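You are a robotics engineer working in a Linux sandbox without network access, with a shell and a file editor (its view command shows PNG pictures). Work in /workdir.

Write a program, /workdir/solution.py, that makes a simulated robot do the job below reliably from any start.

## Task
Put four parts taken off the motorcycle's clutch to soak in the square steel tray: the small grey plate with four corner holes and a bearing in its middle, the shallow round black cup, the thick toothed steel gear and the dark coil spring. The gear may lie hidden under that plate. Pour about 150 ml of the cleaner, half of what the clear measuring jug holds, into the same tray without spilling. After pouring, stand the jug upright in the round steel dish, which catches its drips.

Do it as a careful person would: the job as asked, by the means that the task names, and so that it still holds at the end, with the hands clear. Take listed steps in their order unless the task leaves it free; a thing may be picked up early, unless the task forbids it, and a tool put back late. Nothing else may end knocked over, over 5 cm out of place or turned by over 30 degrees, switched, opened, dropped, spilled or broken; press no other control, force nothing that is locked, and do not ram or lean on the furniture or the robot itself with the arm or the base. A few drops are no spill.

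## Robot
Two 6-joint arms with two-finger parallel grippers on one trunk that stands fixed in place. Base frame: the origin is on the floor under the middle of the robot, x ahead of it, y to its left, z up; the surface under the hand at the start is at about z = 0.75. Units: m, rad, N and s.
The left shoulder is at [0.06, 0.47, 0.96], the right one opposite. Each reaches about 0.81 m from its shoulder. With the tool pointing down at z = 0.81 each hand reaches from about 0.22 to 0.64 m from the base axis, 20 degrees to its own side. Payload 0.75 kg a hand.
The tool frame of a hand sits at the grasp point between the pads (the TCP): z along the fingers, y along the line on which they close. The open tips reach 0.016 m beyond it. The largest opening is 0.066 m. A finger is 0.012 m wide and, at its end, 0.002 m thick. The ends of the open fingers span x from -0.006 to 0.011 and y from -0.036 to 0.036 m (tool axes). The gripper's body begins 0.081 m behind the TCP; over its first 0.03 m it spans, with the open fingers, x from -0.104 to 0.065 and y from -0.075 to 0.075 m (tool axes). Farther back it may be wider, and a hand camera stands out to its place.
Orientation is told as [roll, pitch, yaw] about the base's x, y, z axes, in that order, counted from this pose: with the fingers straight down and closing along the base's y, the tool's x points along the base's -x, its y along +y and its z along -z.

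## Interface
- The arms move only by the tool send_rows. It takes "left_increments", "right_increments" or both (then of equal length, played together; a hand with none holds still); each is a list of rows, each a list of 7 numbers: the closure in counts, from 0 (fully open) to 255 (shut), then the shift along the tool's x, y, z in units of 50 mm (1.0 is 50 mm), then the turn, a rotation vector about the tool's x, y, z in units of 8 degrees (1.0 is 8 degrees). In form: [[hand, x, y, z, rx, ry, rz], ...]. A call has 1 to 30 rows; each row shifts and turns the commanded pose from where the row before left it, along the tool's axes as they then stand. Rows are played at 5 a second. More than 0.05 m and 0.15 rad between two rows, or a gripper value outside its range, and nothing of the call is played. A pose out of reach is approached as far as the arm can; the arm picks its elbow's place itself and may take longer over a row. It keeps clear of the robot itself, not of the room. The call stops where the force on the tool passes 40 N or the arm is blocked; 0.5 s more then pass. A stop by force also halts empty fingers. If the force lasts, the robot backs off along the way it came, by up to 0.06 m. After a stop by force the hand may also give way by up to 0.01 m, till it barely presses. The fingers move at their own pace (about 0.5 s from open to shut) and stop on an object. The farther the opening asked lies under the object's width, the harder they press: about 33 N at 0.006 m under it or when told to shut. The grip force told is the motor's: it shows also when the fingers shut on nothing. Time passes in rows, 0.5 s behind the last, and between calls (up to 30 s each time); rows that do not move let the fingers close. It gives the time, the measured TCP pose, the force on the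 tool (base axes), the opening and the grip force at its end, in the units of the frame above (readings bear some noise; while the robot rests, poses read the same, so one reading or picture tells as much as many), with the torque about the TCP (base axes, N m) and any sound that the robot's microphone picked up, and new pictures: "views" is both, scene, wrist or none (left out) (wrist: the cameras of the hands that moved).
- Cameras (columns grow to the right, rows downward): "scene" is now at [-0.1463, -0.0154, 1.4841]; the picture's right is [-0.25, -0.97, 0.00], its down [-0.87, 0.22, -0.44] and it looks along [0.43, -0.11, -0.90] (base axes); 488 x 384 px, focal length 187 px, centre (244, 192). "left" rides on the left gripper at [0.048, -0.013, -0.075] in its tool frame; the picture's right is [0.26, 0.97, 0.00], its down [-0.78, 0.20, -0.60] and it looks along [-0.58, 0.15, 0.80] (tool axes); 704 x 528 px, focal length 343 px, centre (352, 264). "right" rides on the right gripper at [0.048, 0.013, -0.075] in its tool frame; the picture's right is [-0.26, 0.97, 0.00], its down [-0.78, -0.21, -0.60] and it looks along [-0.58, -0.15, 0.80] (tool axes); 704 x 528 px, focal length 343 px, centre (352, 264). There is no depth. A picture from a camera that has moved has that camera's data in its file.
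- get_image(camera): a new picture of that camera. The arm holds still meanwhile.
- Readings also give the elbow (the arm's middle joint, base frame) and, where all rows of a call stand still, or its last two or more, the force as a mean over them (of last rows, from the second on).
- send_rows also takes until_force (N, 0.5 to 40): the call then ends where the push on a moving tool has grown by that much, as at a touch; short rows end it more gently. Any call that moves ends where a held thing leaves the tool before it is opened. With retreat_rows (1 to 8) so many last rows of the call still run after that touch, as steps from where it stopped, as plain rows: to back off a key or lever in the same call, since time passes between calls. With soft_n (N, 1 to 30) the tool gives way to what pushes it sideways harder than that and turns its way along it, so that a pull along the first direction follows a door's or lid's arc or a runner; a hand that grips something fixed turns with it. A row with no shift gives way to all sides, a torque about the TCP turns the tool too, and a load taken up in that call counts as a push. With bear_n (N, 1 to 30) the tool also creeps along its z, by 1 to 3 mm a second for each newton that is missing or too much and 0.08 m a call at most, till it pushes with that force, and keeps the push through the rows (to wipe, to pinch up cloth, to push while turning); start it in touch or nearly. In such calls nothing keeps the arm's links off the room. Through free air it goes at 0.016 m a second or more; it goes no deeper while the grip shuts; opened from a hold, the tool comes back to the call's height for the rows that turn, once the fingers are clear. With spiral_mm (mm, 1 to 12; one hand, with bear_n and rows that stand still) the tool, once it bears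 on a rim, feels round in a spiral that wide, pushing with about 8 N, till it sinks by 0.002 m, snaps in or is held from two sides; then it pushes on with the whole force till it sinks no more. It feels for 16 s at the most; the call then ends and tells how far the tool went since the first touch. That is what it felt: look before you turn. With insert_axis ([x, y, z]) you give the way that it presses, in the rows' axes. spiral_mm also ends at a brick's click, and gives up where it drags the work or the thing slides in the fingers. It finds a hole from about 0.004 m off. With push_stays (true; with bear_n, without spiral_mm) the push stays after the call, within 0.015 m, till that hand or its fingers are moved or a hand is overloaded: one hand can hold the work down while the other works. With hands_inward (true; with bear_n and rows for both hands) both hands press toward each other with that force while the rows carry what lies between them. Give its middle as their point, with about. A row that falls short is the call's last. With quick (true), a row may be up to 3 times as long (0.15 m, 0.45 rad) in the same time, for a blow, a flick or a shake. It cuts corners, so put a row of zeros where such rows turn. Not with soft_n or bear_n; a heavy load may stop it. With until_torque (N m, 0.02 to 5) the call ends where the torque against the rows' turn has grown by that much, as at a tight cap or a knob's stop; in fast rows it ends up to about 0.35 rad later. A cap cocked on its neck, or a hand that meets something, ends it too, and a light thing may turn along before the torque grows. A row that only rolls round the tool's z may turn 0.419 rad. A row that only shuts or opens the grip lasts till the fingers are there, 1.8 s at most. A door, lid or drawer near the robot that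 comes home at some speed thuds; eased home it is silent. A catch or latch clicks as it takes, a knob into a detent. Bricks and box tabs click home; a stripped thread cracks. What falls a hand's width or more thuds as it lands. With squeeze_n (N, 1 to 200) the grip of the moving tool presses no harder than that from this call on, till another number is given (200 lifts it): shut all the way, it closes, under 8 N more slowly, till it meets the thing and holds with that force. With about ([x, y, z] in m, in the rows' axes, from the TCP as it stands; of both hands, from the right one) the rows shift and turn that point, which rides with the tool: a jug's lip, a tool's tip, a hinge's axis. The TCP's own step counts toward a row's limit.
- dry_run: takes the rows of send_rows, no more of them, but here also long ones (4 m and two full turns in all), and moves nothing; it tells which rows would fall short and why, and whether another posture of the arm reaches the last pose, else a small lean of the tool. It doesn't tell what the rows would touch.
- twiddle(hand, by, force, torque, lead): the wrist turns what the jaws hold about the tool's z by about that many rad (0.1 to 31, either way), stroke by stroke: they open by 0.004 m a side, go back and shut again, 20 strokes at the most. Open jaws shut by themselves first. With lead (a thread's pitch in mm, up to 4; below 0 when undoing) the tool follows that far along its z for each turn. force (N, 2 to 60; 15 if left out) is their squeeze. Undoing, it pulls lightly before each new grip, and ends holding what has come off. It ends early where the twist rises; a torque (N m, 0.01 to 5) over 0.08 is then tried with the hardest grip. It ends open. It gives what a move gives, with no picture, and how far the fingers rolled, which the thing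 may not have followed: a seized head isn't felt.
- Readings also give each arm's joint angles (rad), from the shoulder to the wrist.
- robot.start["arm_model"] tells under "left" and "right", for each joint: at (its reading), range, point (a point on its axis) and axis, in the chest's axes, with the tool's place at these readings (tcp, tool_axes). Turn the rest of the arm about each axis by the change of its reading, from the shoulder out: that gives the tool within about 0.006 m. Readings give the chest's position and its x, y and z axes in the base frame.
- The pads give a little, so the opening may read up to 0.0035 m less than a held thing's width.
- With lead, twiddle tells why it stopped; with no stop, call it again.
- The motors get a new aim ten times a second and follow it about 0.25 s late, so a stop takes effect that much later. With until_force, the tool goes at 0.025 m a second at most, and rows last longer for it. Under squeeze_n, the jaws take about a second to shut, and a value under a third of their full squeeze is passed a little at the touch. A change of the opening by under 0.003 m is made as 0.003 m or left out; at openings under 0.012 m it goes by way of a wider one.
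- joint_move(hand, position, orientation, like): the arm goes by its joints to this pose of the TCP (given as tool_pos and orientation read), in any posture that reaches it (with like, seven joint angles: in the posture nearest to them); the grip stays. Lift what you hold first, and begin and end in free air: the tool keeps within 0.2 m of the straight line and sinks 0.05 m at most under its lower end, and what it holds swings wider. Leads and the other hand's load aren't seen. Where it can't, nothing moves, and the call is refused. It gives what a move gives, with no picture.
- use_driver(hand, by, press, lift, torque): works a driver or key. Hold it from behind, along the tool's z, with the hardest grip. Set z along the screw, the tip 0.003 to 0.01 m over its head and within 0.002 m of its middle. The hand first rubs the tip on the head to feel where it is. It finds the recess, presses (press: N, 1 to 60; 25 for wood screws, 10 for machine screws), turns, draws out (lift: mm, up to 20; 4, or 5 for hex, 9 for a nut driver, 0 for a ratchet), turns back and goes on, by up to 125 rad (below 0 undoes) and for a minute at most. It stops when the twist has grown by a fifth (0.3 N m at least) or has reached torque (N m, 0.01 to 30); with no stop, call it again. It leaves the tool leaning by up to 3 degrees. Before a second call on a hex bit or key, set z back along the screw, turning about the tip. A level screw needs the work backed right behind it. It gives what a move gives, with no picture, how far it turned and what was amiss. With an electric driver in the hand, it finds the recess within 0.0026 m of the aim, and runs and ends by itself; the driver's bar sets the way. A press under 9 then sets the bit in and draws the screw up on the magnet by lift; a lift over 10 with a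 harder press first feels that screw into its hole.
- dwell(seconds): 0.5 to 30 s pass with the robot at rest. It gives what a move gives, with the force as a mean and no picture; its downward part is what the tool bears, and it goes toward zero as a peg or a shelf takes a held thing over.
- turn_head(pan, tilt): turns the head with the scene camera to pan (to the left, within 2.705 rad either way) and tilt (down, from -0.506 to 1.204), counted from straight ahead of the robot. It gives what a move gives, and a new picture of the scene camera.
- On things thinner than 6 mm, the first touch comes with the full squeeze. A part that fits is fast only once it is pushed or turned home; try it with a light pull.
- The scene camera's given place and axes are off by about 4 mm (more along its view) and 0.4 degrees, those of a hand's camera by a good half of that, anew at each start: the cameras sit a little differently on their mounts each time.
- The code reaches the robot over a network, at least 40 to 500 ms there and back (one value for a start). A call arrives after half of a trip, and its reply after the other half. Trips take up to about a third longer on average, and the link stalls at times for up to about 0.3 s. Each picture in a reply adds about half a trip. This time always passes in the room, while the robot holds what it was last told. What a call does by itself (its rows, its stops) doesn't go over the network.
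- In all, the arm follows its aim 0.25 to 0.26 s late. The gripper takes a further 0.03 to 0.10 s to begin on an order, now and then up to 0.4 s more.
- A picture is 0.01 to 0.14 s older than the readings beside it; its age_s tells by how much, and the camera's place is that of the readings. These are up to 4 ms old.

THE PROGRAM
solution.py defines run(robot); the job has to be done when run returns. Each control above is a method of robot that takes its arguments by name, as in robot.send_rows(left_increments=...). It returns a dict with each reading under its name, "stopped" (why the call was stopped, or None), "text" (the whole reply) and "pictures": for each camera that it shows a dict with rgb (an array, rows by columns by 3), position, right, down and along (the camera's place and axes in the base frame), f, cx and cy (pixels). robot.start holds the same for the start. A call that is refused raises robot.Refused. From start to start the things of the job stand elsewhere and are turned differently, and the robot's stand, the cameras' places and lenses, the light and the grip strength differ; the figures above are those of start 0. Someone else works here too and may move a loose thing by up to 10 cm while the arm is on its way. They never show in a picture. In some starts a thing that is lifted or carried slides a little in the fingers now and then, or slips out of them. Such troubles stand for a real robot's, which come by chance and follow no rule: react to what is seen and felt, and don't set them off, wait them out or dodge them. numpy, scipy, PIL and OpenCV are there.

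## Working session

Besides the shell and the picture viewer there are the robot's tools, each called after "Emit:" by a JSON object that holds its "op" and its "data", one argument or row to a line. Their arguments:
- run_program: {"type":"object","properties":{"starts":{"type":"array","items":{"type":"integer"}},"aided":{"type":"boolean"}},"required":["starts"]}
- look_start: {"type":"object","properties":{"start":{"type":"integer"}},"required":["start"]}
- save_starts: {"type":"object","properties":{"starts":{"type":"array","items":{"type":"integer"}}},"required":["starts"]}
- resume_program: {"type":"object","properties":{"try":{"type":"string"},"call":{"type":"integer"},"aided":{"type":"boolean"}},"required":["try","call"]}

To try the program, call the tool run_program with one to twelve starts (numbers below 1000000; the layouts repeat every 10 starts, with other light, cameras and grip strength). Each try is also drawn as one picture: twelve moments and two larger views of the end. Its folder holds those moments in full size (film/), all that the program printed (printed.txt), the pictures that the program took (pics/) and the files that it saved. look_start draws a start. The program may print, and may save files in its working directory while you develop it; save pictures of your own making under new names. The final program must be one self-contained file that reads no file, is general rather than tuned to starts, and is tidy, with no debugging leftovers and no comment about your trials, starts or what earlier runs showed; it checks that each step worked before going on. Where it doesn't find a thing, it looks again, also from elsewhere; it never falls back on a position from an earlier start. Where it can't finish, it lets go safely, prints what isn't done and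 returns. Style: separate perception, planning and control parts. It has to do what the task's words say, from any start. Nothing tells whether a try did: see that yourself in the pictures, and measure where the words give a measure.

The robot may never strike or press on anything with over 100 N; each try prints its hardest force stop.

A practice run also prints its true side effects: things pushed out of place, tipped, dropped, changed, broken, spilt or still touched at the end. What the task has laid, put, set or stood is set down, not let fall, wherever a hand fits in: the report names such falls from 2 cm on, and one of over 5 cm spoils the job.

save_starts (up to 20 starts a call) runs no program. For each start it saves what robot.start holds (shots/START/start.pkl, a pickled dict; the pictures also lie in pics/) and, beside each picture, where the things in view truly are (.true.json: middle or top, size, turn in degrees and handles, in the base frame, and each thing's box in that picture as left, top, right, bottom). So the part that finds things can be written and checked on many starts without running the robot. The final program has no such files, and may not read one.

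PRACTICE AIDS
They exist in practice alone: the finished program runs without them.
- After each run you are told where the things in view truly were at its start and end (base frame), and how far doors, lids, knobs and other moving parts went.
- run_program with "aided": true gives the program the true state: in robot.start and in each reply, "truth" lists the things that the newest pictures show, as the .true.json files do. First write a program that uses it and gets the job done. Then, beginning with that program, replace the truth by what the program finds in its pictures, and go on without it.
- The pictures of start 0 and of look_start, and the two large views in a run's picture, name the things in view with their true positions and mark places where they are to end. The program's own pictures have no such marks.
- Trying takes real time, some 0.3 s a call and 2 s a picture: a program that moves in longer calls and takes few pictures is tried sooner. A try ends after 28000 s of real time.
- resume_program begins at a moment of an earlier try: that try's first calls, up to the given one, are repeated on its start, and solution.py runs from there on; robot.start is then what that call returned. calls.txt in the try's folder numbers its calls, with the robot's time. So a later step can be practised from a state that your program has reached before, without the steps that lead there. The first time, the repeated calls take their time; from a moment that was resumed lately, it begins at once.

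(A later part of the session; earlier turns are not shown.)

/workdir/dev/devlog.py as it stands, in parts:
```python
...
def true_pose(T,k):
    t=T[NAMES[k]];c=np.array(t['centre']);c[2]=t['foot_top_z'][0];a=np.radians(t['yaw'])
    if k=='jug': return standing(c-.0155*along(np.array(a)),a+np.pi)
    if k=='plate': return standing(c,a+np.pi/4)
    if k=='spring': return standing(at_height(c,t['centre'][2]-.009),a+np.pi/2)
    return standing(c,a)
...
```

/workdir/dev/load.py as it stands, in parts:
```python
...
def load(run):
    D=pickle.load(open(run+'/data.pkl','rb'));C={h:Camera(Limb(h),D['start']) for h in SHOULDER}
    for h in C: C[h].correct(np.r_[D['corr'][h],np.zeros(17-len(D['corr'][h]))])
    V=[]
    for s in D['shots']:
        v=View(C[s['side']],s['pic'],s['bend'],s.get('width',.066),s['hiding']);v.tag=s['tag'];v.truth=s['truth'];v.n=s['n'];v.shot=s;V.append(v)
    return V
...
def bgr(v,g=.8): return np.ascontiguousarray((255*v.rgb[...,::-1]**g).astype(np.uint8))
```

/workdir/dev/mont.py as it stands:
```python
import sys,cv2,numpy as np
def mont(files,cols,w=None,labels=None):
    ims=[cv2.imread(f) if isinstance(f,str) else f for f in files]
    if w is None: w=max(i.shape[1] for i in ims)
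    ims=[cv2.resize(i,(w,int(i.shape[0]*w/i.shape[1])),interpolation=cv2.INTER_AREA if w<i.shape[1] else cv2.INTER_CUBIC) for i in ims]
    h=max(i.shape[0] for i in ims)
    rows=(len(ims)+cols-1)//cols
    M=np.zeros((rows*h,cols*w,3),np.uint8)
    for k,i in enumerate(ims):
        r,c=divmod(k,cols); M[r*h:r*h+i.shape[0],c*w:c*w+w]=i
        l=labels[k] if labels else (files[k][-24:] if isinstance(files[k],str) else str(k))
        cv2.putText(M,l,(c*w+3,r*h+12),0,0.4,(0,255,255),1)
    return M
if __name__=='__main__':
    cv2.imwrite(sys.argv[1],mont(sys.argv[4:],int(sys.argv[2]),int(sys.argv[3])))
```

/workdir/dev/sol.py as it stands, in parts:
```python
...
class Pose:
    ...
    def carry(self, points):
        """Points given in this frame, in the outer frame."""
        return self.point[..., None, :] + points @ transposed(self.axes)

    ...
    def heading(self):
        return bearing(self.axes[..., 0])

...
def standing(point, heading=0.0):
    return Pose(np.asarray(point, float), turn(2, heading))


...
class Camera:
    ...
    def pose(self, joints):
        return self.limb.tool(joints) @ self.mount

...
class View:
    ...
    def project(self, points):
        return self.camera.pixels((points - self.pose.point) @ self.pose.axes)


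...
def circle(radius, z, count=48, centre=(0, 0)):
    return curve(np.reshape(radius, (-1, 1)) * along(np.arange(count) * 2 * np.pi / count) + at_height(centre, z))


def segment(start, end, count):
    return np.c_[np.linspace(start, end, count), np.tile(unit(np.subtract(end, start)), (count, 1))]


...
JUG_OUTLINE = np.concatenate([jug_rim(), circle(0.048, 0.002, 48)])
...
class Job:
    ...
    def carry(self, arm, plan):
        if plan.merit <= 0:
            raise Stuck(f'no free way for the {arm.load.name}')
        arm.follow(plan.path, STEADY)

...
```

```bash
cd /workdir; cat dev/src/60_arm.py dev/devlog.py dev/x2.py dev/load.py dev/sh.py
```

```text
# ======================================================================================
# Control: one arm
# ======================================================================================

PARKED = {1: np.array([0.35, -0.3, 1.75, 0.0, 1.5, 0.0]),         # for each side that the wrist bends to
          -1: np.array([0.35, -0.3, 2.3, 0.0, -0.4, 0.0])}
ROW_SHIFT, ROW_TURN, ROWS_A_CALL = 0.05, np.radians(8), 30      # units of a row, and the longest call
FAST, STEADY, SLOW = 1.0, 0.4, 0.12                             # paces, as shares of the longest row


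class Stopped(Exception):
    """A move ended early."""


def grip_counts(opening):
    return int(np.clip(round((FULL_OPENING - opening) / 0.00026), 0, 255))


class Arm:
    """Moves one arm along joint paths, making up for the friction in its joints."""

    STILL = np.array([0.6, 0.6, 1.0, 2.5, 2.0, 3.0]) * 1e-3     # joint errors too small to act on

    def __init__(self, robot, side, world):
        self.robot, self.side, self.world = robot, side, world
        self.limb, self.told = world.limbs[side], Limb(side)    # as calibrated, and as the robot takes it to be
        self.camera = Camera(self.limb, robot.start)
        self.grip, self.load = 0, None
        self.extra_lag = {1: np.zeros(6), -1: np.zeros(6)}      # learned, for each way a joint can move
        self._take(robot.start)
        self._aim_at_reading()

    @property
    def joints(self):
        return self.limb.posture

    @property
    def tool(self):
        return self.limb.tool(self.joints)

    def _take(self, reply):
        self.reply = reply
        self.limb.posture = read_joints(reply, self.side)
        self.width = reply[self.side + '_width']
        if self.load:
            self.world.things[self.load.name] = self.tool @ self.load.seat

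    def _aim_at_reading(self):
        self.aim, self.aim_pose = self.joints, read_tool(self.reply, self.side)

    def _usual_lag(self, joints, way):
        """By how much each joint rests off its aim after moving this way."""
        reach = norm((self.told.links(joints)[1] - SHOULDER[self.side])[:2])
        if way > 0:
            return np.array([-3, -10 + 30 * reach, -2, -7, -4, -4]) * 1e-3
        return np.array([3, 14 + 62 * reach, 14, 6, 5, 5]) * 1e-3

    def _aims_for(self, path):
        """Joint aims that make the arm run along the path, and the way each joint moves last."""
        aims, reached, ways = [self.aim], self.joints, np.zeros(6)
        for goal in path:
            aim = aims[-1]
            for way in (1, -1):
                moving = way * (goal - reached) > self.STILL
                aim = np.where(moving, goal - self._usual_lag(goal, way) - self.extra_lag[way], aim)
                reached, ways = np.where(moving, goal, reached), np.where(moving, way, ways)
            aims.append(np.clip(aim, JOINT_LOW + 0.005, JOINT_HIGH - 0.005))
        return np.array(aims), ways

    def _paced(self, aims, pace):
        """The aims spaced out as rows, in runs of one call each that start and end gently."""
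        poses = self.told.tool(aims)
        turns = norm(rotation_vector(transposed(poses.axes[:-1]) @ poses.axes[1:]))
        steps = np.max([norm(np.diff(poses.point, axis=0)) / 0.045, turns / 0.135, np.abs(np.diff(aims, axis=0)).max(1) / 0.25], 0)
        way = np.r_[0, np.cumsum(steps + 1e-9)]
        rows = int(np.ceil(way[-1] / pace * 1.3)) + 1
        calls = int(np.ceil(rows / ROWS_A_CALL))
        rows = int(np.ceil(rows / calls))
        speed = np.minimum(1, np.minimum(np.arange(rows) + 0.5, rows - 0.5 - np.arange(rows)) / (0.2 * rows))
        for call in range(calls):
            marks = (call + np.cumsum(speed) / speed.sum()) * way[-1] / calls
            yield np.stack([np.interp(marks, way, joint) for joint in aims.T], 1)

    def _send(self, rows, **options):
        reply = self.robot.send_rows(**{self.side + '_increments': rows}, **options)
        self._take(reply)
        trouble = reply['stopped'] or next((key for key in reply if 'out of reach' in key), None)
        if self.load and ('left the tool' in (trouble or '') or self.width < self.load.width - 0.008):
            trouble, self.load = f'the {self.load.name} has left the hand', None
        if trouble:
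            self._aim_at_reading()
            raise Stopped(trouble)

    def follow(self, path, pace=FAST, touching=False):
        """Run along a path. Where the hand may touch something, its lag is not learned from."""
        aims, ways = self._aims_for(np.atleast_2d(path))
        for run in self._paced(aims, pace):
            rows = []
            for aim in run:
                pose = self.told.tool(aim)
                step = self.aim_pose.inverse() @ pose
                rows.append([self.grip, *(step.point / ROW_SHIFT).tolist(), *(rotation_vector(step.axes) / ROW_TURN).tolist()])
                self.aim, self.aim_pose = aim, pose
            self._send(rows)
        if not touching:
            for way in (1, -1):
                lag = self.joints - self.aim - self._usual_lag(self.joints, way)
                self.extra_lag[way] = np.where(ways == way, np.clip(lag, -0.04, 0.04), self.extra_lag[way])

    def settle(self, joints, tolerance=0.0012):
        """Work off what is left of the error at a posture."""
        for _ in range(4):
            if norm(self.tool.point - self.limb.tool(joints).point) < tolerance:
                break
            self.follow(joints, STEADY)

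    def travel(self, goal):
        """Go to a posture through free air."""
        if bend_of(goal) != bend_of(self.joints):
            self.rebend(bend_of(goal))
        self.follow(free_path(self.world, self.limb, self.joints, goal, self.width))

    def glide(self, *goals, pace=STEADY, touching=False):
        """Take the tool straight through poses. Gives the posture of the last one."""
        path = tool_line(self.limb, self.joints, *goals)
        if path is None:
            raise Stuck(f'the {self.side} arm cannot reach along a straight line')
        self.follow(path, pace, touching)
        return path[-1]

    def park(self):
        if np.abs(self.joints - PARKED[1]).max() > 0.1:
            self.travel(PARKED[1])

    def rebend(self, bend):
        """Bend the wrist to its other side, high above everything."""
        self.travel(PARKED[-bend])
        self.jump(PARKED[bend])

    def jump(self, joints):
        """Let the robot move the joints itself; the aim is then known exactly."""
        pose = self.told.tool(joints)
        angles = Rotation.from_matrix(pose.axes @ FINGERS_DOWN).as_euler('xyz')
        reply = self.robot.joint_move(hand=self.side, position=pose.point.tolist(), orientation=angles.tolist(),
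                                      like=np.insert(joints, 2, 0).tolist())
        self._take(reply)
        self.aim, self.aim_pose = joints, pose
        if reply['stopped']:
            self._aim_at_reading()
            raise Stopped(reply['stopped'])

        if grip_counts(opening) != self.grip:
            self.grip = grip_counts(opening)
            self._send([[self.grip, 0, 0, 0, 0, 0, 0]] * 3)

    def wait(self, seconds):
        self._take(self.robot.dwell(seconds=seconds))

    def look(self):
        picture = self.robot.get_image(camera=self.side)['pictures'][self.side]
        return View(self.camera, picture, bend_of(self.joints), self.width, self.world.other_arm(self.limb))



import pickle,time,traceback
np.set_printoptions(suppress=True,precision=4,linewidth=200)
LOG=[]
def log(*a): LOG.append(' '.join(str(x) for x in a))
class Spy:
    def __init__(s,robot): s.r=robot;s.start=robot.start;s.Refused=robot.Refused;s.n=0;s.truth={};s.t=0;s.last=robot.start;s.note(robot.start)
    def note(s,r):
        s.t=r.get('time_s',s.t)
        if 'left_tool_pos' in r: s.hands=np.round([r['left_tool_pos'],r['right_tool_pos']],2).tolist()
        for t in r.get('truth') or []:
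            o=s.truth.get(t['name'])
            if o and t['name'] in NAMES.values() and norm(np.subtract(o['centre'],t['centre']))>.0035: log('   ~',t['name'].split()[-1],'@%d-%d'%(o['n'],s.n),t['centre'],'y',t.get('yaw'),'t',t.get('tilt'),'' if any(a.load and NAMES[a.load.name]==t['name'] for j in JOB for a in j.arms) else 'FREE from %s'%o['centre'])
            s.truth[t['name']]=dict(t,n=s.n)
    def __getattr__(s,name):
        def f(**kw):
            r=getattr(s.r,name)(**kw);s.n+=1;s.note(r);s.last=r
            if r.get('stopped'): log('   STOP',s.n,r['stopped'])
            if r.get('sound') or 'sound' in r.get('text','').lower(): log('   SOUND',s.n,[l for l in r['text'].split('\n') if 'sound' in l.lower()])
            return r
        return f
NAMES={'plate':'clutch lifter plate','tray':'steel soaking tray','cup':'oil spinner cup','gear':'primary drive gear','spring':'used clutch spring','jug':'measuring jug','dish':'steel bolt dish'}
def true_pose(T,k):
    t=T[NAMES[k]];c=np.array(t['centre']);c[2]=t['foot_top_z'][0];a=np.radians(t['yaw'])
    if k=='jug': return standing(c-.0155*along(np.array(a)),a+np.pi)
    if k=='plate': return standing(c,a+np.pi/4)
    if k=='spring': return standing(at_height(c,t['centre'][2]-.009),a+np.pi/2)
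    return standing(c,a)
SHOTS=[];TAG=[''];SPY=[];JOB=[]
def hd(t): return '%s h%.0f l%.2f'%(t.point.round(3),np.degrees(bearing(t.axes[:,2])),np.arccos(-t.axes[2,2]))
def ps(p): return '%s y%.0f t%.1f'%(p.point.round(4),np.degrees(p.heading()),np.degrees(p.tilt()))
def show(x):
    if isinstance(x,Arm): return x.side
    if isinstance(x,Plan): return 'Plan(%.2f %s)'%(x.merit,hd(x.tool) if x.tool else '')
    if isinstance(x,Pose): return ps(x)
    if isinstance(x,(float,np.floating)): return '%.3f'%x
    if isinstance(x,tuple) and len(x)==2 and isinstance(x[0],Pose): return ps(x[0])+' f%.2f'%x[1]
    if isinstance(x,list) and x and isinstance(x[0],View): return 'V%d+%d'%(getattr(x[0],'i',-1),len(x))
    if isinstance(x,list) and x and isinstance(x[0],tuple): return '; '.join(show(y) for y in x[:3])
    if isinstance(x,(str,bool,int)) or x is None: return str(x)
    return ''
def traced(f,tag=False,after=None):
    def g(*a,**k):
        n=SPY[0].n if SPY else 0;t=time.process_time();head=f.__name__+' '+' '.join(filter(None,map(show,a)))
        if tag: TAG.append(f.__name__+':'+next((x for x in a if isinstance(x,str)),''));log('>',n,'%.0fs'%SPY[0].t,head)
        try: r=f(*a,**k)
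        finally:
            if tag: TAG.pop()
        if not tag or after: log('  ',SPY[0].n if SPY else 0,head if not tag else f.__name__,'=',show(r),after(*a) if after else '','(%.0fs)'%(time.process_time()-t) if time.process_time()-t>3 and not tag else '')
        return r
    g.__name__=f.__name__
    return g
def instrument():
    G=globals()
    for k in ('plan_pick','plan_place','sightings','refit_jug','jug_contents','handy_heading'): G[k]=traced(G[k])
    for k in ('locate','watch','gauge','overview'): setattr(Lookout,k,traced(getattr(Lookout,k),True))
    for k in ('soak','take','turn_jug','pour','tip','stand_jug','set_down','carry','lift'): setattr(Job,k,traced(getattr(Job,k),True))
    un=Lookout.unmoved
    def unmoved(s,name,views):
        if views: p,f=refit(name,views,s.world.things[name]);log('   unmoved',name,show(views),'f%.2f'%f,((p.point-s.world.things[name].point)*1e3).round(1))
        return un(s,name,views)
    Lookout.unmoved=unmoved
    gl=Arm.glide
    def glide(s,*goals,**k):
        r=gl(s,*goals,**k)
        if k.get('touching') or s.load: log('   glide',s.robot.n,s.side,'err',((s.tool.point-goals[-1].point)*1e3).round(1),np.degrees(rotation_vector(s.tool.axes@goals[-1].axes.T)).round(1),'w%.4f'%s.width)
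        return r
    Arm.glide=glide
    sg=Arm.set_grip
    def set_grip(s,o):
        sg(s,o)
        if o==0: log('   shut',s.robot.n,s.side,'w%.4f'%s.width,'F',s.reply[s.side+'_grasp_force'])
    Arm.set_grip=set_grip
    lk=Arm.look
    def look(s):
        v=lk(s);v.i=len(SHOTS);SHOTS.append(dict(side=s.side,pic=s.robot.last['pictures'][s.side],bend=bend_of(s.joints),width=s.width,hiding=s.world.other_arm(s.limb),truth=dict(s.robot.truth),n=s.robot.n,tag=TAG[-1],postures={h:l.posture for h,l in s.world.limbs.items()},things=dict((k,(p.point,p.axes)) for k,p in s.world.things.items())));return v
    Arm.look=look
    ji=Job.__init__
    def init(s,r): ji(s,r);JOB.append(s)
    Job.__init__=init
def dump(robot):
    open('log.txt','w').write('\n'.join(LOG)+'\n')
    pickle.dump(dict(start=robot.start,shots=SHOTS,corr={a.side:a.camera.correction for a in JOB[0].arms}),open('data.pkl','wb'))
_run=run
def run(robot):
    robot=Spy(robot);SPY.append(robot);instrument()
    try: _run(robot)
    except Exception: print(traceback.format_exc()[-700:])
    finally: dump(robot)
import sys,pickle,glob,time;sys.path.insert(0,'dev')
exec(open('dev/sol.py').read());exec(open('dev/devlog.py').read())
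from mont import mont
def load(run):
    D=pickle.load(open(run+'/data.pkl','rb'));C={h:Camera(Limb(h),D['start']) for h in SHOULDER}
    for h in C: C[h].correct(np.r_[D['corr'][h],np.zeros(17-len(D['corr'][h]))])
    V=[]
    for s in D['shots']:
        v=View(C[s['side']],s['pic'],s['bend'],s.get('width',.066),s['hiding']);v.tag=s['tag'];v.truth=s['truth'];v.n=s['n'];v.shot=s;V.append(v)
    return V
RUNS=['runs/010_start1']+sorted(glob.glob('runs/011_*'))
def flat(v,o,a,b,n,res,gamma=.7):
    I,J=np.meshgrid(np.arange(n),np.arange(n),indexing='ij')
    P=o+(I[...,None]-n/2)*res*np.array(a)+(J[...,None]-n/2)*res*np.array(b)
    im=cv2.remap(v.rgb,v.project(P).astype(np.float32),None,cv2.INTER_CUBIC).clip(0,1)
    return np.ascontiguousarray((255*im[...,::-1]**gamma).astype(np.uint8))
def ticks(im,res):
    n=len(im);s=int(round(.01/res))
    for k in range(n//2%s,n,s):
        im[k,n//2%s::s]=(0,0,255) if k==n//2 else (0,255,255);im[k,n//2]=(0,0,255);im[k,:4]=im[-4:,k]=(0,255,255)
    return im
def bgr(v,g=.8): return np.ascontiguousarray((255*v.rgb[...,::-1]**g).astype(np.uint8))
exec(open('dev/load.py').read())
D=pickle.load(open(sys.argv[1]+'/data.pkl','rb'));S=D['shots'];I=[int(a) for a in sys.argv[4:]]
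cv2.imwrite('out/a.png',mont([np.ascontiguousarray(S[i]['pic']['rgb'][...,::-1]) for i in I],int(sys.argv[2]),int(sys.argv[3]),['%d %s %s @%d'%(i,S[i]['side'],S[i]['tag'],S[i]['n']) for i in I]))
```

```bash
cd /workdir; cat dev/src/70_job.py
```

```text
# ======================================================================================
# Control: the job
# ======================================================================================

PARTS = ('plate', 'cup', 'gear', 'spring')
TO_POUR = 150.0     # ml

# Postures, the same for both arms, whose pictures cover the work area from many sides.
SURVEY = np.array([
    [0.57, 0.0, 1.92, 0.06, 1.5, 0.09], [0.12, 0.43, 1.31, 0.76, 1.77, 0.75], [0.82, 0.26, 1.58, 0.72, 0.57, 2.21],
    [1.24, 0.8, 0.65, -0.27, 1.89, -0.45], [1.11, 0.57, 1.21, -0.73, 1.7, -1.86], [1.46, 0.35, 1.35, -0.88, 1.22, -2.79],
    [1.26, 0.05, 1.79, -0.83, 0.71, -1.84]])


@dataclass(frozen=True)
class Sight:
    """How to look at a thing: what has to be in the picture, and from how far and how steeply."""
    subject: np.ndarray
    distances: tuple
    elevations: tuple


SIGHTS = {
    **{name: Sight(rings((0.055, 0.01)), (0.15, 0.36), (0.75, 1.6)) for name in PARTS},
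    'tray': Sight(rings((0.11, 0.04)), (0.2, 0.5), (0.6, 1.6)),
    'dish': Sight(rings((0.09, 0.03)), (0.2, 0.5), (0.5, 1.6)),
    'jug': Sight(rings((0.06, 0), (0.075, 0.145)), (0.2, 0.45), (0.25, 0.75)),
}


class Lookout:
    """Keeps the picture of the world up to date, with the cameras of the free hands."""

    def __init__(self, world, arms):
        self.world, self.arms = world, arms

    def free_arms(self):
        return [arm for arm in self.arms if arm.load is None]

    def overview(self):
        views = []
        for arm in self.free_arms():
            arm.set_grip(FULL_OPENING)
            for posture in SURVEY:
                arm.travel(posture)
                views.append(arm.look())
            arm.park()
        return views

    def survey(self):
        """Calibrate the arms and find all things."""
        views = []
        for _ in range(2):
            views += self.overview()
            if np.median(calibrate([arm.camera for arm in self.arms], views, 0.09)) > 50:
                break
        for name in ('tray', 'dish', 'jug', 'plate', 'cup', 'spring'):
            self.search(name, views, WORK_AREA)
        plate = self.world.things.get('plate')
        if plate is not None and plate.point[2] > FLOOR + 0.011:
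            self.world.things['gear'] = standing(plate.point - 0.015 * UP)

    def search(self, name, views, area):
        """Note where a thing shows best, leaving out what is known to be something else."""
        feet = (FLOOR + 0.002, FLOOR + 0.017) if name in ('plate', 'cup', 'gear') else (FLOOR,)
        for pose, _ in sightings(name, views, area, feet):
            if name not in PARTS or self.world.distance(pose.point + 0.007 * UP, -1.0, (name, 'gear' * (name == 'plate'))) > 0.002:
                self.world.put(name, pose)
                return True
        return False

    def close_views(self, name, count, arm=None, seed=0):
        """Pictures of a thing from several sides, by the given hand or the nearest free one."""
        sight, pose = SIGHTS[name], self.world.things[name]
        arm = arm or min(self.free_arms(), key=lambda free: norm(pose.point - free.limb.base.point))
        for other in self.free_arms():
            if other is not arm:
                other.park()
        arm.set_grip(FULL_OPENING)
        views = []
        for posture in viewpoints(self.world, arm.camera, pose.carry(sight.subject), count, sight.distances, sight.elevations, seed):
            arm.travel(posture)
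            views.append(arm.look())
        return views

    def locate(self, name):
        """Find a thing from close by: about where it was last seen, or else anywhere. Gives the pictures of it."""
        for seed in range(4):
            last = self.world.things.get(name)
            views = [] if last is None else self.close_views(name, 3, seed=seed)
            if views and self.search(name, views, around(last.point, 0.13)):
                if norm(self.world.things[name].point - last.point) < 0.025:
                    return views
            elif not self.search(name, self.overview(), WORK_AREA) and seed:
                break
        raise Stuck(f'the {name} is not to be seen')

    def unmoved(self, name, views):
        """The pose at which the pictures show a thing, if it is still where it was."""
        last = self.world.things[name]
        pose, fit = refit(name, views, last) if views else (last, 0.0)
        return pose if fit > APPEARANCE[name].least_fit and norm(pose.point - last.point) < 0.01 else None

    def watch(self, name, worker):
        """Whether a thing is still where it was, as the other hand sees it."""
        watcher, = (arm for arm in self.arms if arm is not worker)
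        sight, pose = SIGHTS[name], self.world.things[name]
        views = []
        for posture in viewpoints(self.world, watcher.camera, pose.carry(sight.subject), 2, sight.distances, sight.elevations):
            watcher.travel(posture)
            views.append(watcher.look())
            if self.unmoved(name, views):
                break
        watcher.park()
        return self.unmoved(name, views) is not None

    def gauge(self, holder):
        """See how the jug sits in the hand. Gives the millilitres in it, if they can be read."""
        for seed in range(3):
            views = self.close_views('jug', 3, seed=seed)
            pose, fit = refit_jug(views, self.world.things['jug']) if views else (None, 0.0)
            if fit > 0.16:
                holder.load = replace(holder.load, seat=holder.tool.inverse() @ pose)
                self.world.things['jug'] = pose
                return jug_contents(views, pose)
        raise Stuck('the jug is not to be seen in the hand')


class Job:
    """The steps of the job. Each can be begun again after a mishap, and goes on from what it then finds."""

    def __init__(self, robot):
        self.robot, self.world = robot, World()
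        self.arms = [Arm(robot, side, self.world) for side in SHOULDER]
        self.lookout = Lookout(self.world, self.arms)
        self.origin = None          # from where the thing in the hand was taken
        self.failed_headings = {name: [] for name in PARTS}
        self.jug_filling = None     # ml before the pour
        self.tilt_error = 0.0       # by how much the jug has to tip farther than reckoned

    @property
    def holder(self):
        return next((arm for arm in self.arms if arm.load), None)

    def prepare(self):
        for arm in self.arms:
            arm.jump(PARKED[1])
        self.lookout.survey()

    # ---- taking and setting down

    def take(self, arm, plan):
        """Come up to a thing, see that it is still there, and close the fingers on it."""
        load, name = plan.load, plan.load.name
        before = load.stand_off(plan.tool)
        arm.set_grip(FULL_OPENING if name in PARTS else load.opening)
        arm.travel(arm.limb.solve(before.shifted(0.04 * load.by_handle * UP + 0.01 * UP), plan.bend))
        arm.settle(arm.glide(before))
        if name in PARTS:
            seen = self.lookout.unmoved(name, [arm.look()])
        else:
            seen = self.lookout.watch(name, arm) and self.world.things[name]
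        if not seen:
            raise Stuck(f'the {name} has been moved')
        tool = plan.tool.shifted(seen.point - self.world.things[name].point)
        self.world.things[name] = self.origin = tool @ load.seat
        arm.set_grip(load.opening)
        arm.settle(arm.glide(tool.towards(load.stand_off(tool), [0.4])[0]))
        arm.glide(tool, pace=SLOW, touching=True)
        if norm(arm.tool.point - tool.point) < 0.007:
            arm.set_grip(0)
            if -0.007 < arm.width - load.width < 0.005 and (arm.width > 0.002 or load.width < 0.004):
                arm.load = load
                return
        self.let_go(arm, load)
        if name in PARTS:
            self.failed_headings[name].append(bearing(tool.axes[:, 2]))
        raise Stuck(f'the fingers missed the {name}')

    def lift(self, arm, height):
        """Raise the load straight up, to a height of its foot."""
        arm.glide(arm.tool.shifted((height - self.world.things[arm.load.name].point[2]) * UP), pace=SLOW * 2)

    def set_down(self, arm, tool):
        """Lower the load till the hand is at a pose, open the fingers and leave."""
        arm.settle(arm.glide(tool.shifted(0.02 * UP)), 0.002)
        arm.glide(tool, pace=SLOW, touching=True)
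        self.let_go(arm, arm.load)

    def let_go(self, arm, load):
        arm.load = None
        arm.set_grip(load.opening)
        clear = load.stand_off(arm.tool)
        arm.glide(clear, clear.shifted((0.05 if load.by_handle else 0.015) * UP), pace=SLOW * 2, touching=True)

    # ---- the parts

    def soak(self, name):
        if self.holder is None:
            if 'tray' not in self.world.things:
                self.lookout.locate('tray')
            views = self.lookout.locate(name)
            if self.world.in_tray(name):
                return
            self.take(*self.choose_pick(name, views))
        self.place_part(self.holder)
        self.lookout.locate(name)
        if not self.world.in_tray(name):
            raise Stuck(f'the {name} is not in the tray')

    def choose_pick(self, name, views):
        """The hand for a part, and its plan: the nearer hand, unless it cannot take the part or put it in the tray."""
        part = self.world.things[name]
        clutter = clutter_map(views, part)
        for arm in sorted(self.arms, key=lambda arm: norm(self.world.things['tray'].point + part.point - 2 * arm.limb.base.point)):
            self.park_free_arms(but=arm)
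            plan = plan_pick(self.world, arm.limb, name, clutter, self.failed_headings[name])
            if plan.load and plan_place(self.world, arm.limb, plan.load).merit > 0:
                return arm, plan
        raise Stuck(f'no hand can bring the {name} to the tray')

    def place_part(self, arm):
        self.lift(arm, CARRY_HEIGHT['part'])
        for _ in range(3):
            plan = plan_place(self.world, arm.limb, arm.load)
            if plan.merit <= 0:
                raise Stuck(f'no room for the {arm.load.name} in the tray')
            self.carry_over(arm, plan.tool @ arm.load.seat, CARRY_HEIGHT['part'])
            if self.lookout.watch('tray', arm):
                return self.set_down(arm, plan.tool)
            self.lookout.locate('tray')
            self.park_free_arms()
        raise Stuck('the tray does not stay in its place')

    def carry_over(self, arm, pose, height):
        """Bring the load to hover over a pose, with its lowest point at a height."""
        lowest = pose.carry(HULLS[arm.load.name])[:, 2].min()
        self.carry(arm, plan_carry(self.world, arm.limb, arm.joints, arm.load, pose.shifted((height - lowest) * UP)))

    def carry(self, arm, plan):
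        if plan.merit <= 0:
            raise Stuck(f'no free way for the {arm.load.name}')
        arm.follow(plan.path, STEADY)

    def park_free_arms(self, but=None):
        for arm in self.lookout.free_arms():
            if arm is not but:
                arm.park()

    # ---- the jug

    def take_jug(self, steps):
        """Lift the jug by its handle, after turning it if the handle is in no good place for the steps to come."""
        for name in ('tray', 'dish'):
            self.lookout.locate(name)
        for turns in range(3):
            views = self.lookout.locate('jug')
            if self.jug_filling is None:
                self.jug_filling = jug_contents(views, self.world.things['jug'])
            self.park_free_arms()
            arm = min(self.arms, key=lambda arm: norm(self.world.things['dish'].point - arm.limb.base.point))
            plan = plan_jug_grip(self.world, arm.limb, steps)
            if plan.merit > (0 if turns else 0.5):
                self.take(arm, plan)
                self.lift(arm, CARRY_HEIGHT['jug'])
                return
            self.turn_jug(handy_heading(self.world, arm.limb, steps))
        raise Stuck('no grip on the handle serves')

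    def turn_jug(self, heading):
        arm, plan = max(((arm, plan_rim_grip(self.world, arm.limb, heading)) for arm in self.arms), key=lambda pair: pair[1].merit)
        if plan.merit <= 0:
            raise Stuck('the jug cannot be turned')
        self.take(arm, plan)
        goal = standing(self.origin.point, heading)
        self.lift(arm, goal.point[2] + TURNING_LIFT)
        self.carry_over(arm, goal, goal.point[2] + TURNING_LIFT)
        self.set_down(arm, arm.load.tool_for(goal))

    def pour(self):
        """Pour in portions, reading the jug between them, till the amount is reached."""
        if self.holder is None:
            self.take_jug((plan_pour, plan_stand))
        arm = self.holder
        self.lookout.gauge(arm)
        tipped = None
        for portion in range(8):
            if tipped is None:
                self.park_free_arms()
                self.carry(arm, plan_pour(self.world, arm.limb, arm.joints, arm.load))
            contents = self.lookout.gauge(arm)
            if contents is None:
                raise Stuck('the level in the jug cannot be read')
            self.jug_filling = self.jug_filling or contents
            missing = TO_POUR - (self.jug_filling - contents)
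            if missing < 9:
                return
            if tipped is not None:
                self.tilt_error = tipped - tilt_retaining(contents)
            if not self.lookout.watch('tray', arm):
                self.lookout.locate('tray')
                tipped = None
                continue
            tipped = tilt_retaining(contents - (missing - 35 if missing > 90 else missing)) + self.tilt_error
            self.tip(arm, min(tipped, STEEPEST_POUR), tilt_retaining(contents) - 0.12)
        raise Stuck('the amount was not reached')

    def tip(self, arm, tilt, dry_tilt):
        """Tip the jug over the tray, slowly from where it may begin to flow, and right it again."""
        heading = self.world.things['jug'].heading()

        def sweep(start, end, pace):
            poses = pouring(self.world.things['tray'], heading, np.linspace(start, end, 8))
            arm.glide(*(arm.load.tool_for(poses[i]) for i in range(8)), pace=pace)

        sweep(0, dry_tilt, STEADY)
        sweep(dry_tilt, tilt, SLOW)
        arm.wait(5)
        sweep(tilt, 0, STEADY)

    def stand_jug(self):
        if self.holder is None:
            if self.stands_in_dish():
                return
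            self.take_jug((plan_stand,))
            self.lookout.gauge(self.holder)
        arm = self.holder
        for _ in range(3):
            self.park_free_arms()
            self.carry(arm, plan_stand(self.world, arm.limb, arm.joints, arm.load))
            self.lookout.gauge(arm)
            if self.lookout.watch('dish', arm):
                goal = standing(self.world.things['dish'].point + (DISH_FLOOR - 0.002) * UP, self.world.things['jug'].heading())
                arm.glide(arm.load.tool_for(standing(at_height(goal.point, CARRY_HEIGHT['jug'] - 0.01), goal.heading())))
                self.set_down(arm, arm.load.tool_for(goal))
                break
            self.lookout.locate('dish')
        if self.holder or not self.stands_in_dish():
            raise Stuck('the jug does not stand in the dish')

    def stands_in_dish(self):
        views = self.lookout.locate('jug')
        jug, _ = refit_jug(views, self.world.things['jug'])
        if not self.lookout.unmoved('dish', views):
            self.lookout.locate('dish')
        return norm((jug.point - self.world.things['dish'].point)[:2]) < 0.02 and jug.tilt() < 0.08

    # ---- mishaps

    def persist(self, step, *arguments, tries=5):
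        """Do a step, beginning it again after each mishap. Tells whether it was done."""
        for _ in range(tries):
            try:
                step(*arguments)
                return True
            except (Stuck, Stopped, self.robot.Refused) as trouble:
                print(f'{step.__name__} {" ".join(arguments)}: {trouble}')
                self.safely(self.draw_back)
        self.safely(self.put_back)
        return False

    def safely(self, step):
        try:
            step()
        except (Stuck, Stopped, self.robot.Refused) as trouble:
            print(f'{step.__name__}: {trouble}')

    def draw_back(self):
        """Get the free hands up and out of the way."""
        for arm in self.lookout.free_arms():
            if self.world.headroom(arm.limb, arm.joints) < 0:
                arm.glide(arm.tool.shifted(0.04 * UP), touching=True)
            arm.park()

    def put_back(self):
        """Set down what is still held, where it was taken from."""
        arm = self.holder
        if arm:
            self.carry_over(arm, self.origin, CARRY_HEIGHT['jug'])
            self.set_down(arm, arm.load.tool_for(self.origin))


def run(robot):
    job = Job(robot)
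    if not job.persist(job.prepare, tries=2):
        print('Not done: everything; the arms could not look over the work area.')
        return
    undone = [f'the {name} is not in the tray' for name in PARTS if not job.persist(job.soak, name)]
    if not job.persist(job.pour):
        undone.append('the cleaner is not poured')
    if not job.persist(job.stand_jug):
        undone.append('the jug is not in the dish')
    job.safely(job.park_free_arms)
    print('Not done: ' + '; '.join(undone) if undone else 'Done.')
```

```bash
cd /workdir; ls runs runs/012*; cut -c1-170 runs/012*/log.txt | grep -v '~' | head -150
```

```text
runs:
002_start0
003_start0
004_start0
004_start2
005_start0
005_start2
006_start0
007_start0
008_start0
009_start0
010_start1
011_start0
011_start12
011_start15
011_start2
011_start3
011_start4
011_start5
011_start6
011_start7
011_start8
011_start9
012_start0
013_start0

runs/012_start0:
calls.txt
data.pkl
film
film.png
log.txt
pics
printed.txt
solution.py
> 2 3s overview 
   36 sightings tray V0+14 = [0.3428 0.1711 0.7493] y56 t0.0 f0.59  (4s)
   36 sightings dish V0+14 = [ 0.5606 -0.2162  0.7499] y0 t0.0 f0.49  
   36 sightings jug V0+14 = [ 0.3884 -0.0858  0.7493] y90 t0.0 f0.48  
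   36 sightings plate V0+14 = [0.631  0.0649 0.7675] y23 t0.0 f0.32  (8s)
   36 sightings cup V0+14 = [0.5834 0.0431 0.7523] y0 t0.0 f0.39; [0.5742 0.0425 0.7621] y0 t0.0 f0.30  (5s)
   36 sightings spring V0+14 = [0.572 0.199 0.75 ] y0 t0.0 f0.74  
> 36 81s soak plate
> 36 81s locate plate
   42 sightings plate V14+3 = [0.6312 0.0654 0.7684] y23 t0.0 f0.44  
   42 plan_pick plate = Plan(0.09 [0.629 0.066 0.793] h-27 l0.70)  
   42 plan_place  = Plan(1.00 [0.391 0.172 0.777] h6 l0.70)  
> 42 122s take left Plan(0.09 [0.629 0.066 0.793] h-27 l0.70)
   unmoved plate V17+1 f0.35 [-0.9  0.8  0. ]
   glide 53 left err [-1.4  1.1  0.8] [0.1 0.1 0. ] w0.0511
   shut 54 left w0.0304 F 32.2
> 54 142s lift left 0.804
   glide 55 left err [-2.1 -0.6 -5. ] [-0.1  0.5 -0.1] w0.0304
   55 plan_place  = Plan(1.00 [0.391 0.172 0.777] h6 l0.70)  
> 55 145s carry left Plan(0.99 )
> 56 153s watch tray left
   unmoved tray V18+1 f0.47 [-0.6  0.5  0. ]
   unmoved tray V18+1 f0.47 [-0.6  0.5  0. ]
> 59 162s set_down left [0.3911 0.1717 0.7771] y-174 t139.9
   glide 60 left err [-0.8 -0.2  1.2] [ 0.2  0.2 -0.5] w0.0304
   glide 61 left err [ 0.9 -2.2  3.1] [-0.1 -0.5 -0.3] w0.0294
   glide 63 left err [ 0.8  1.2 -0.1] [0.3 0.  0.3] w0.0506
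> 63 171s locate plate
   70 sightings plate V19+3 = [0.3997 0.1701 0.7539] y67 t0.0 f0.45; [0.3934 0.1667 0.7613] y67 t0.0 f0.26  
> 70 181s soak cup
> 70 181s locate cup
   76 sightings cup V22+3 = [0.5848 0.0431 0.7525] y0 t0.0 f0.43; [0.6429 0.0801 0.7475] y0 t0.0 f0.38; [0.5806 0.0422 0.759 ] y0 t0.0 f0.30  
   76 plan_pick cup = Plan(0.30 [0.582 0.043 0.775] h-5 l0.78)  
   76 plan_place  = Plan(0.98 [0.299 0.154 0.775] h-150 l0.77)  
> 76 193s take left Plan(0.30 [0.582 0.043 0.775] h-5 l0.78)
   unmoved cup V25+1 f0.31 [1.2 0.5 0. ]
   glide 87 left err [ 0.4 -1.7  3. ] [-0.3 -0.3 -0.2] w0.0655
   shut 88 left w0.0545 F 32.7
> 88 217s lift left 0.804
   glide 89 left err [ 0.7 -0.   1.2] [-0.2 -0.2 -0. ] w0.0545
   89 plan_place  = Plan(0.98 [0.299 0.154 0.775] h-150 l0.77)  
> 89 220s carry left Plan(0.63 )
> 92 238s watch tray left
   unmoved tray V26+1 f0.52 [-0.   0.7  0. ]
   unmoved tray V26+1 f0.52 [-0.   0.7  0. ]
> 95 249s set_down left [0.2991 0.1543 0.7749] y30 t136.2
   glide 96 left err [ 1.3  1.5 -0.6] [ 0.1 -0.6 -0.4] w0.0545
   glide 98 left err [0.  0.1 3.3] [0.2 0.3 0.4] w0.0545
   glide 100 left err [-0.6 -1.   2.8] [-0.2 -0.  -0. ] w0.0655
> 100 259s locate cup
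   106 sightings cup V27+3 = [0.2993 0.1537 0.7533] y0 t0.0 f0.49; [0.2995 0.1548 0.758 ] y0 t0.0 f0.34  
> 106 270s soak gear
> 106 270s locate gear
   112 sightings gear V30+3 = [0.6386 0.0784 0.7531] y0 t0.0 f0.50; [0.6358 0.0801 0.759 ] y0 t0.0 f0.35  
   112 plan_pick gear = Plan(0.55 [0.637 0.08  0.775] h-30 l0.74)  
   112 plan_place  = Plan(0.66 [0.341 0.219 0.779] h78 l0.58)  
> 112 283s take left Plan(0.55 [0.637 0.08  0.775] h-30 l0.74)
   unmoved gear V33+1 f0.37 [0.5 0.4 0. ]
   glide 124 left err [-0.4  0.8 -0.2] [ 0.1  0.2 -0.1] w0.0655
   shut 125 left w0.0570 F 33.1
> 125 312s lift left 0.804
   glide 126 left err [-1.7  0.7 -7.4] [0.4 0.7 0.2] w0.0570
   126 plan_place  = Plan(0.66 [0.341 0.219 0.779] h78 l0.58)  
> 126 315s carry left Plan(0.96 )
> 128 328s watch tray left
   unmoved tray V34+1 f0.50 [-0.4 -0.2  0. ]
   unmoved tray V34+1 f0.50 [-0.4 -0.2  0. ]
> 135 359s set_down left [0.3408 0.2188 0.7791] y-102 t146.5
   glide 136 left err [-1.9 -2.   0.1] [-0.6  0.4  0.3] w0.0570
   glide 139 left err [0.4 0.4 0.6] [-0.1 -0.3  0.3] w0.0570
   glide 141 left err [ 2.9 -1.7  4.7] [-0.5 -0.5  0. ] w0.0660
> 141 371s locate gear
   147 sightings gear V35+3 = [0.3414 0.2178 0.7524] y0 t0.0 f0.50; [0.2991 0.1553 0.7559] y0 t0.0 f0.34; [0.3409 0.2135 0.7615] y0 t0.0 f0.32  
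> 147 378s soak spring
> 147 378s locate spring
   153 sightings spring V38+3 = [0.572 0.2   0.75 ] y0 t0.0 f0.68  
   153 plan_pick spring = Plan(0.94 [0.576 0.201 0.77 ] h8 l0.10)  
   153 plan_place  = Plan(0.84 [0.369 0.117 0.772] h-29 l0.10)  
> 153 389s take left Plan(0.94 [0.576 0.201 0.77 ] h8 l0.10)
   unmoved spring V41+1 f0.64 [1. 0. 0.]
   glide 164 left err [-2.6  0.5 -3.1] [0.  0.2 0.2] w0.0361
   shut 165 left w0.0170 F 32.6
> 165 412s lift left 0.804
   glide 166 left err [-0.5 -0.9  0.4] [-0.6 -0.1 -0.4] w0.0168
   166 plan_place  = Plan(0.84 [0.369 0.117 0.772] h-29 l0.10)  
> 166 415s carry left Plan(0.99 )
> 167 421s watch tray left
   unmoved tray V42+1 f0.49 [-0.2  0.1  0. ]
   unmoved tray V42+1 f0.49 [-0.2  0.1  0. ]
> 170 430s set_down left [0.3687 0.1173 0.7723] y151 t174.3
   glide 171 left err [-1.7  1.3 -3.6] [0.4 0.5 0. ] w0.0168
   glide 176 left err [-3.   1.4 -1.9] [ 0.4  0.4 -0.1] w0.0168
   glide 178 left err [-0.1  0.2  1. ] [-0.2 -0.2 -0.2] w0.0359
> 178 446s locate spring
   185 sightings spring V43+3 = [0.3649 0.1248 0.75  ] y150 t0.0 f0.71  
> 185 456s pour 
> 185 456s locate tray
   191 sightings tray V46+3 = [0.342  0.1718 0.749 ] y56 t0.0 f0.54  
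> 191 466s locate dish
   198 sightings dish V49+3 = [ 0.5594 -0.2179  0.7504] y0 t0.0 f0.55  
> 198 481s locate jug
   204 sightings jug V52+3 = [ 0.3876 -0.0864  0.7497] y96 t0.0 f0.43  
   204 jug_contents V52+3 [ 0.3876 -0.0864  0.7497] y96 t0.0 = 302.681  
> 205 494s take right Plan(0.97 [ 0.399 -0.182  0.849] h6 l1.27)
> 210 505s watch jug right
   unmoved jug V55+1 f0.43 [-0.  -2.2  0. ]
   unmoved jug V55+1 f0.43 [-0.  -2.2  0. ]
   glide 218 right err [-0.1 -1.2 -0.6] [-0.1  0.2  0.2] w0.0361
   shut 219 right w0.0055 F 32.9
> 219 521s lift right 0.815
   glide 220 right err [-1.2 -1.5 -8.1] [-2.3  1.   0.5] w0.0051
> 220 524s gauge right
   226 refit_jug V56+3 [ 0.3844 -0.0921  0.8038] y96 t2.3 = [ 0.3793 -0.0954  0.8033] y95 t3.9 f0.33  
   226 jug_contents V56+3 [ 0.3793 -0.0954  0.8033] y95 t3.9 = 295.711  
> 227 537s carry right Plan(0.99 [ 0.417 -0.005  0.917] h22 l1.27)
> 228 541s gauge right
   234 refit_jug V59+3 [0.3753 0.0765 0.8135] y109 t0.5 = [0.3736 0.076  0.8124] y108 t1.4 f0.27  
   234 jug_contents V59+3 [0.3736 0.076  0.8124] y108 t1.4 = 292.729  
> 234 552s watch tray right
   unmoved tray V62+1 f0.46 [-0.1 -0.1  0. ]
   unmoved tray V62+1 f0.46 [-0.1 -0.1  0. ]
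> 237 560s tip right 1.131 0.917
   glide 238 right err [1.  0.1 0.6] [1.6 0.7 0. ] w0.0048
   glide 239 right err [-1.1 -0.3  0.6] [ 0.3  0.3 -0.4] w0.0048
   glide 242 right err [-0.3 -2.6 -5. ] [-1.9 -0.1  0.5] w0.0046
> 242 585s gauge right
   248 refit_jug V63+3 [0.3704 0.0746 0.812 ] y108 t1.9 = [0.3679 0.0697 0.8086] y111 t3.2 f0.27  
   248 jug_contents V63+3 [0.3679 0.0697 0.8086] y111 t3.2 = 194.978  
> 248 596s watch tray right
   unmoved tray V66+1 f0.45 [0.9 0.7 0. ]
   unmoved tray V66+1 f0.45 [0.9 0.7 0. ]
> 251 604s tip right 1.174 1.004
   glide 253 right err [-0.5  0.2  1.1] [-0.1 -0.4  0.1] w0.0046
   glide 254 right err [-0.2 -0.1  0.9] [ 0.5  0.1 -0.3] w0.0046
   glide 257 right err [ 0.5  0.5 -0.5] [-0.2 -0.1  0. ] w0.0039
> 257 630s gauge right
   263 refit_jug V67+3 [0.3766 0.0826 0.8191] y111 t0.2 = [0.3645 0.0792 0.8214] y109 t5.5 f0.25  
   263 jug_contents V67+3 [0.3645 0.0792 0.8214] y109 t5.5 = 161.520  
> 263 641s stand_jug 
> 264 645s carry right Plan(0.96 [ 0.527 -0.309  0.916] h-26 l1.40)
> 265 652s gauge right
   271 refit_jug V70+3 [ 0.5578 -0.2171  0.8142] y61 t1.4 = [ 0.5616 -0.2166  0.8169] y66 t1.4 f0.33  
   271 jug_contents V70+3 [ 0.5616 -0.2166  0.8169] y66 t1.4 = 163.422  
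> 271 663s watch dish right
   unmoved dish V73+1 f0.32 [-0.4  4.1  0. ]
   unmoved dish V73+1 f0.32 [-0.4  4.1  0. ]
   glide 275 right err [-0.6 -1.2 -2. ] [ 0.1 -0.1 -0.1] w0.0039
> 275 673s set_down right [ 0.5276 -0.3099  0.8515] y146 t101.0
   glide 276 right err [-0.  -1.2  0.2] [-0.2  0.  -0.5] w0.0039
   glide 277 right err [0.8 1.6 1.9] [ 0.5 -0.3  0.1] w0.0039
```

View /workdir/start0/pics/000_scene.png

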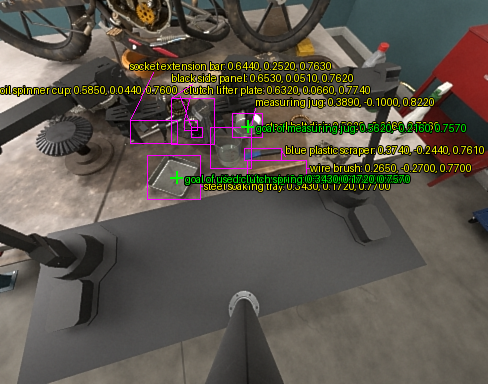

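```bash
cd /workdir; cat > dev/v1.py <<'E'
exec(open('dev/load.py').read())
V=load('runs/012_start0')
ims=[];T=[]
def draw(v,pose,out,n=420):
    im=cv2.resize(bgr(v),None,fx=2,fy=2,interpolation=cv2.INTER_CUBIC)
    P=v.project(pose.carry(out[:,:3]))*2+.5
    for p in P: cv2.circle(im,(int(p[0]),int(p[1])),1,(0,0,255),-1)
    c=(P.min(0)+P.max(0))/2;r=int((P.max(0)-P.min(0)).max()*.6)+10
    return cv2.resize(cv2.getRectSubPix(im,(2*r,2*r),tuple(map(float,c))),(n,n))
H=np.concatenate([segment((-.064,s*.0105,.128),(-.096,s*.0105,.128),8) for s in (-1,1)]+[segment((-.101,s*.0045,.04),(-.101,s*.0045,.12),12) for s in (-1,1)]+[segment((-.092,s*.0045,.04),(-.092,s*.0045,.12),12) for s in (-1,1)])
for i in (0,1,2,7,8,9,52,53,54):
    v=V[i];p=true_pose(v.truth,'jug');p=standing([.3884,-.0858,.7493],p.heading())
    ims.append(draw(v,p,np.r_[JUG_OUTLINE[::3],H]));T.append(str(i))
cv2.imwrite('out/a.png',mont(ims,3,420,T))
E
python3 dev/v1.py
```

```text
(no output)
```

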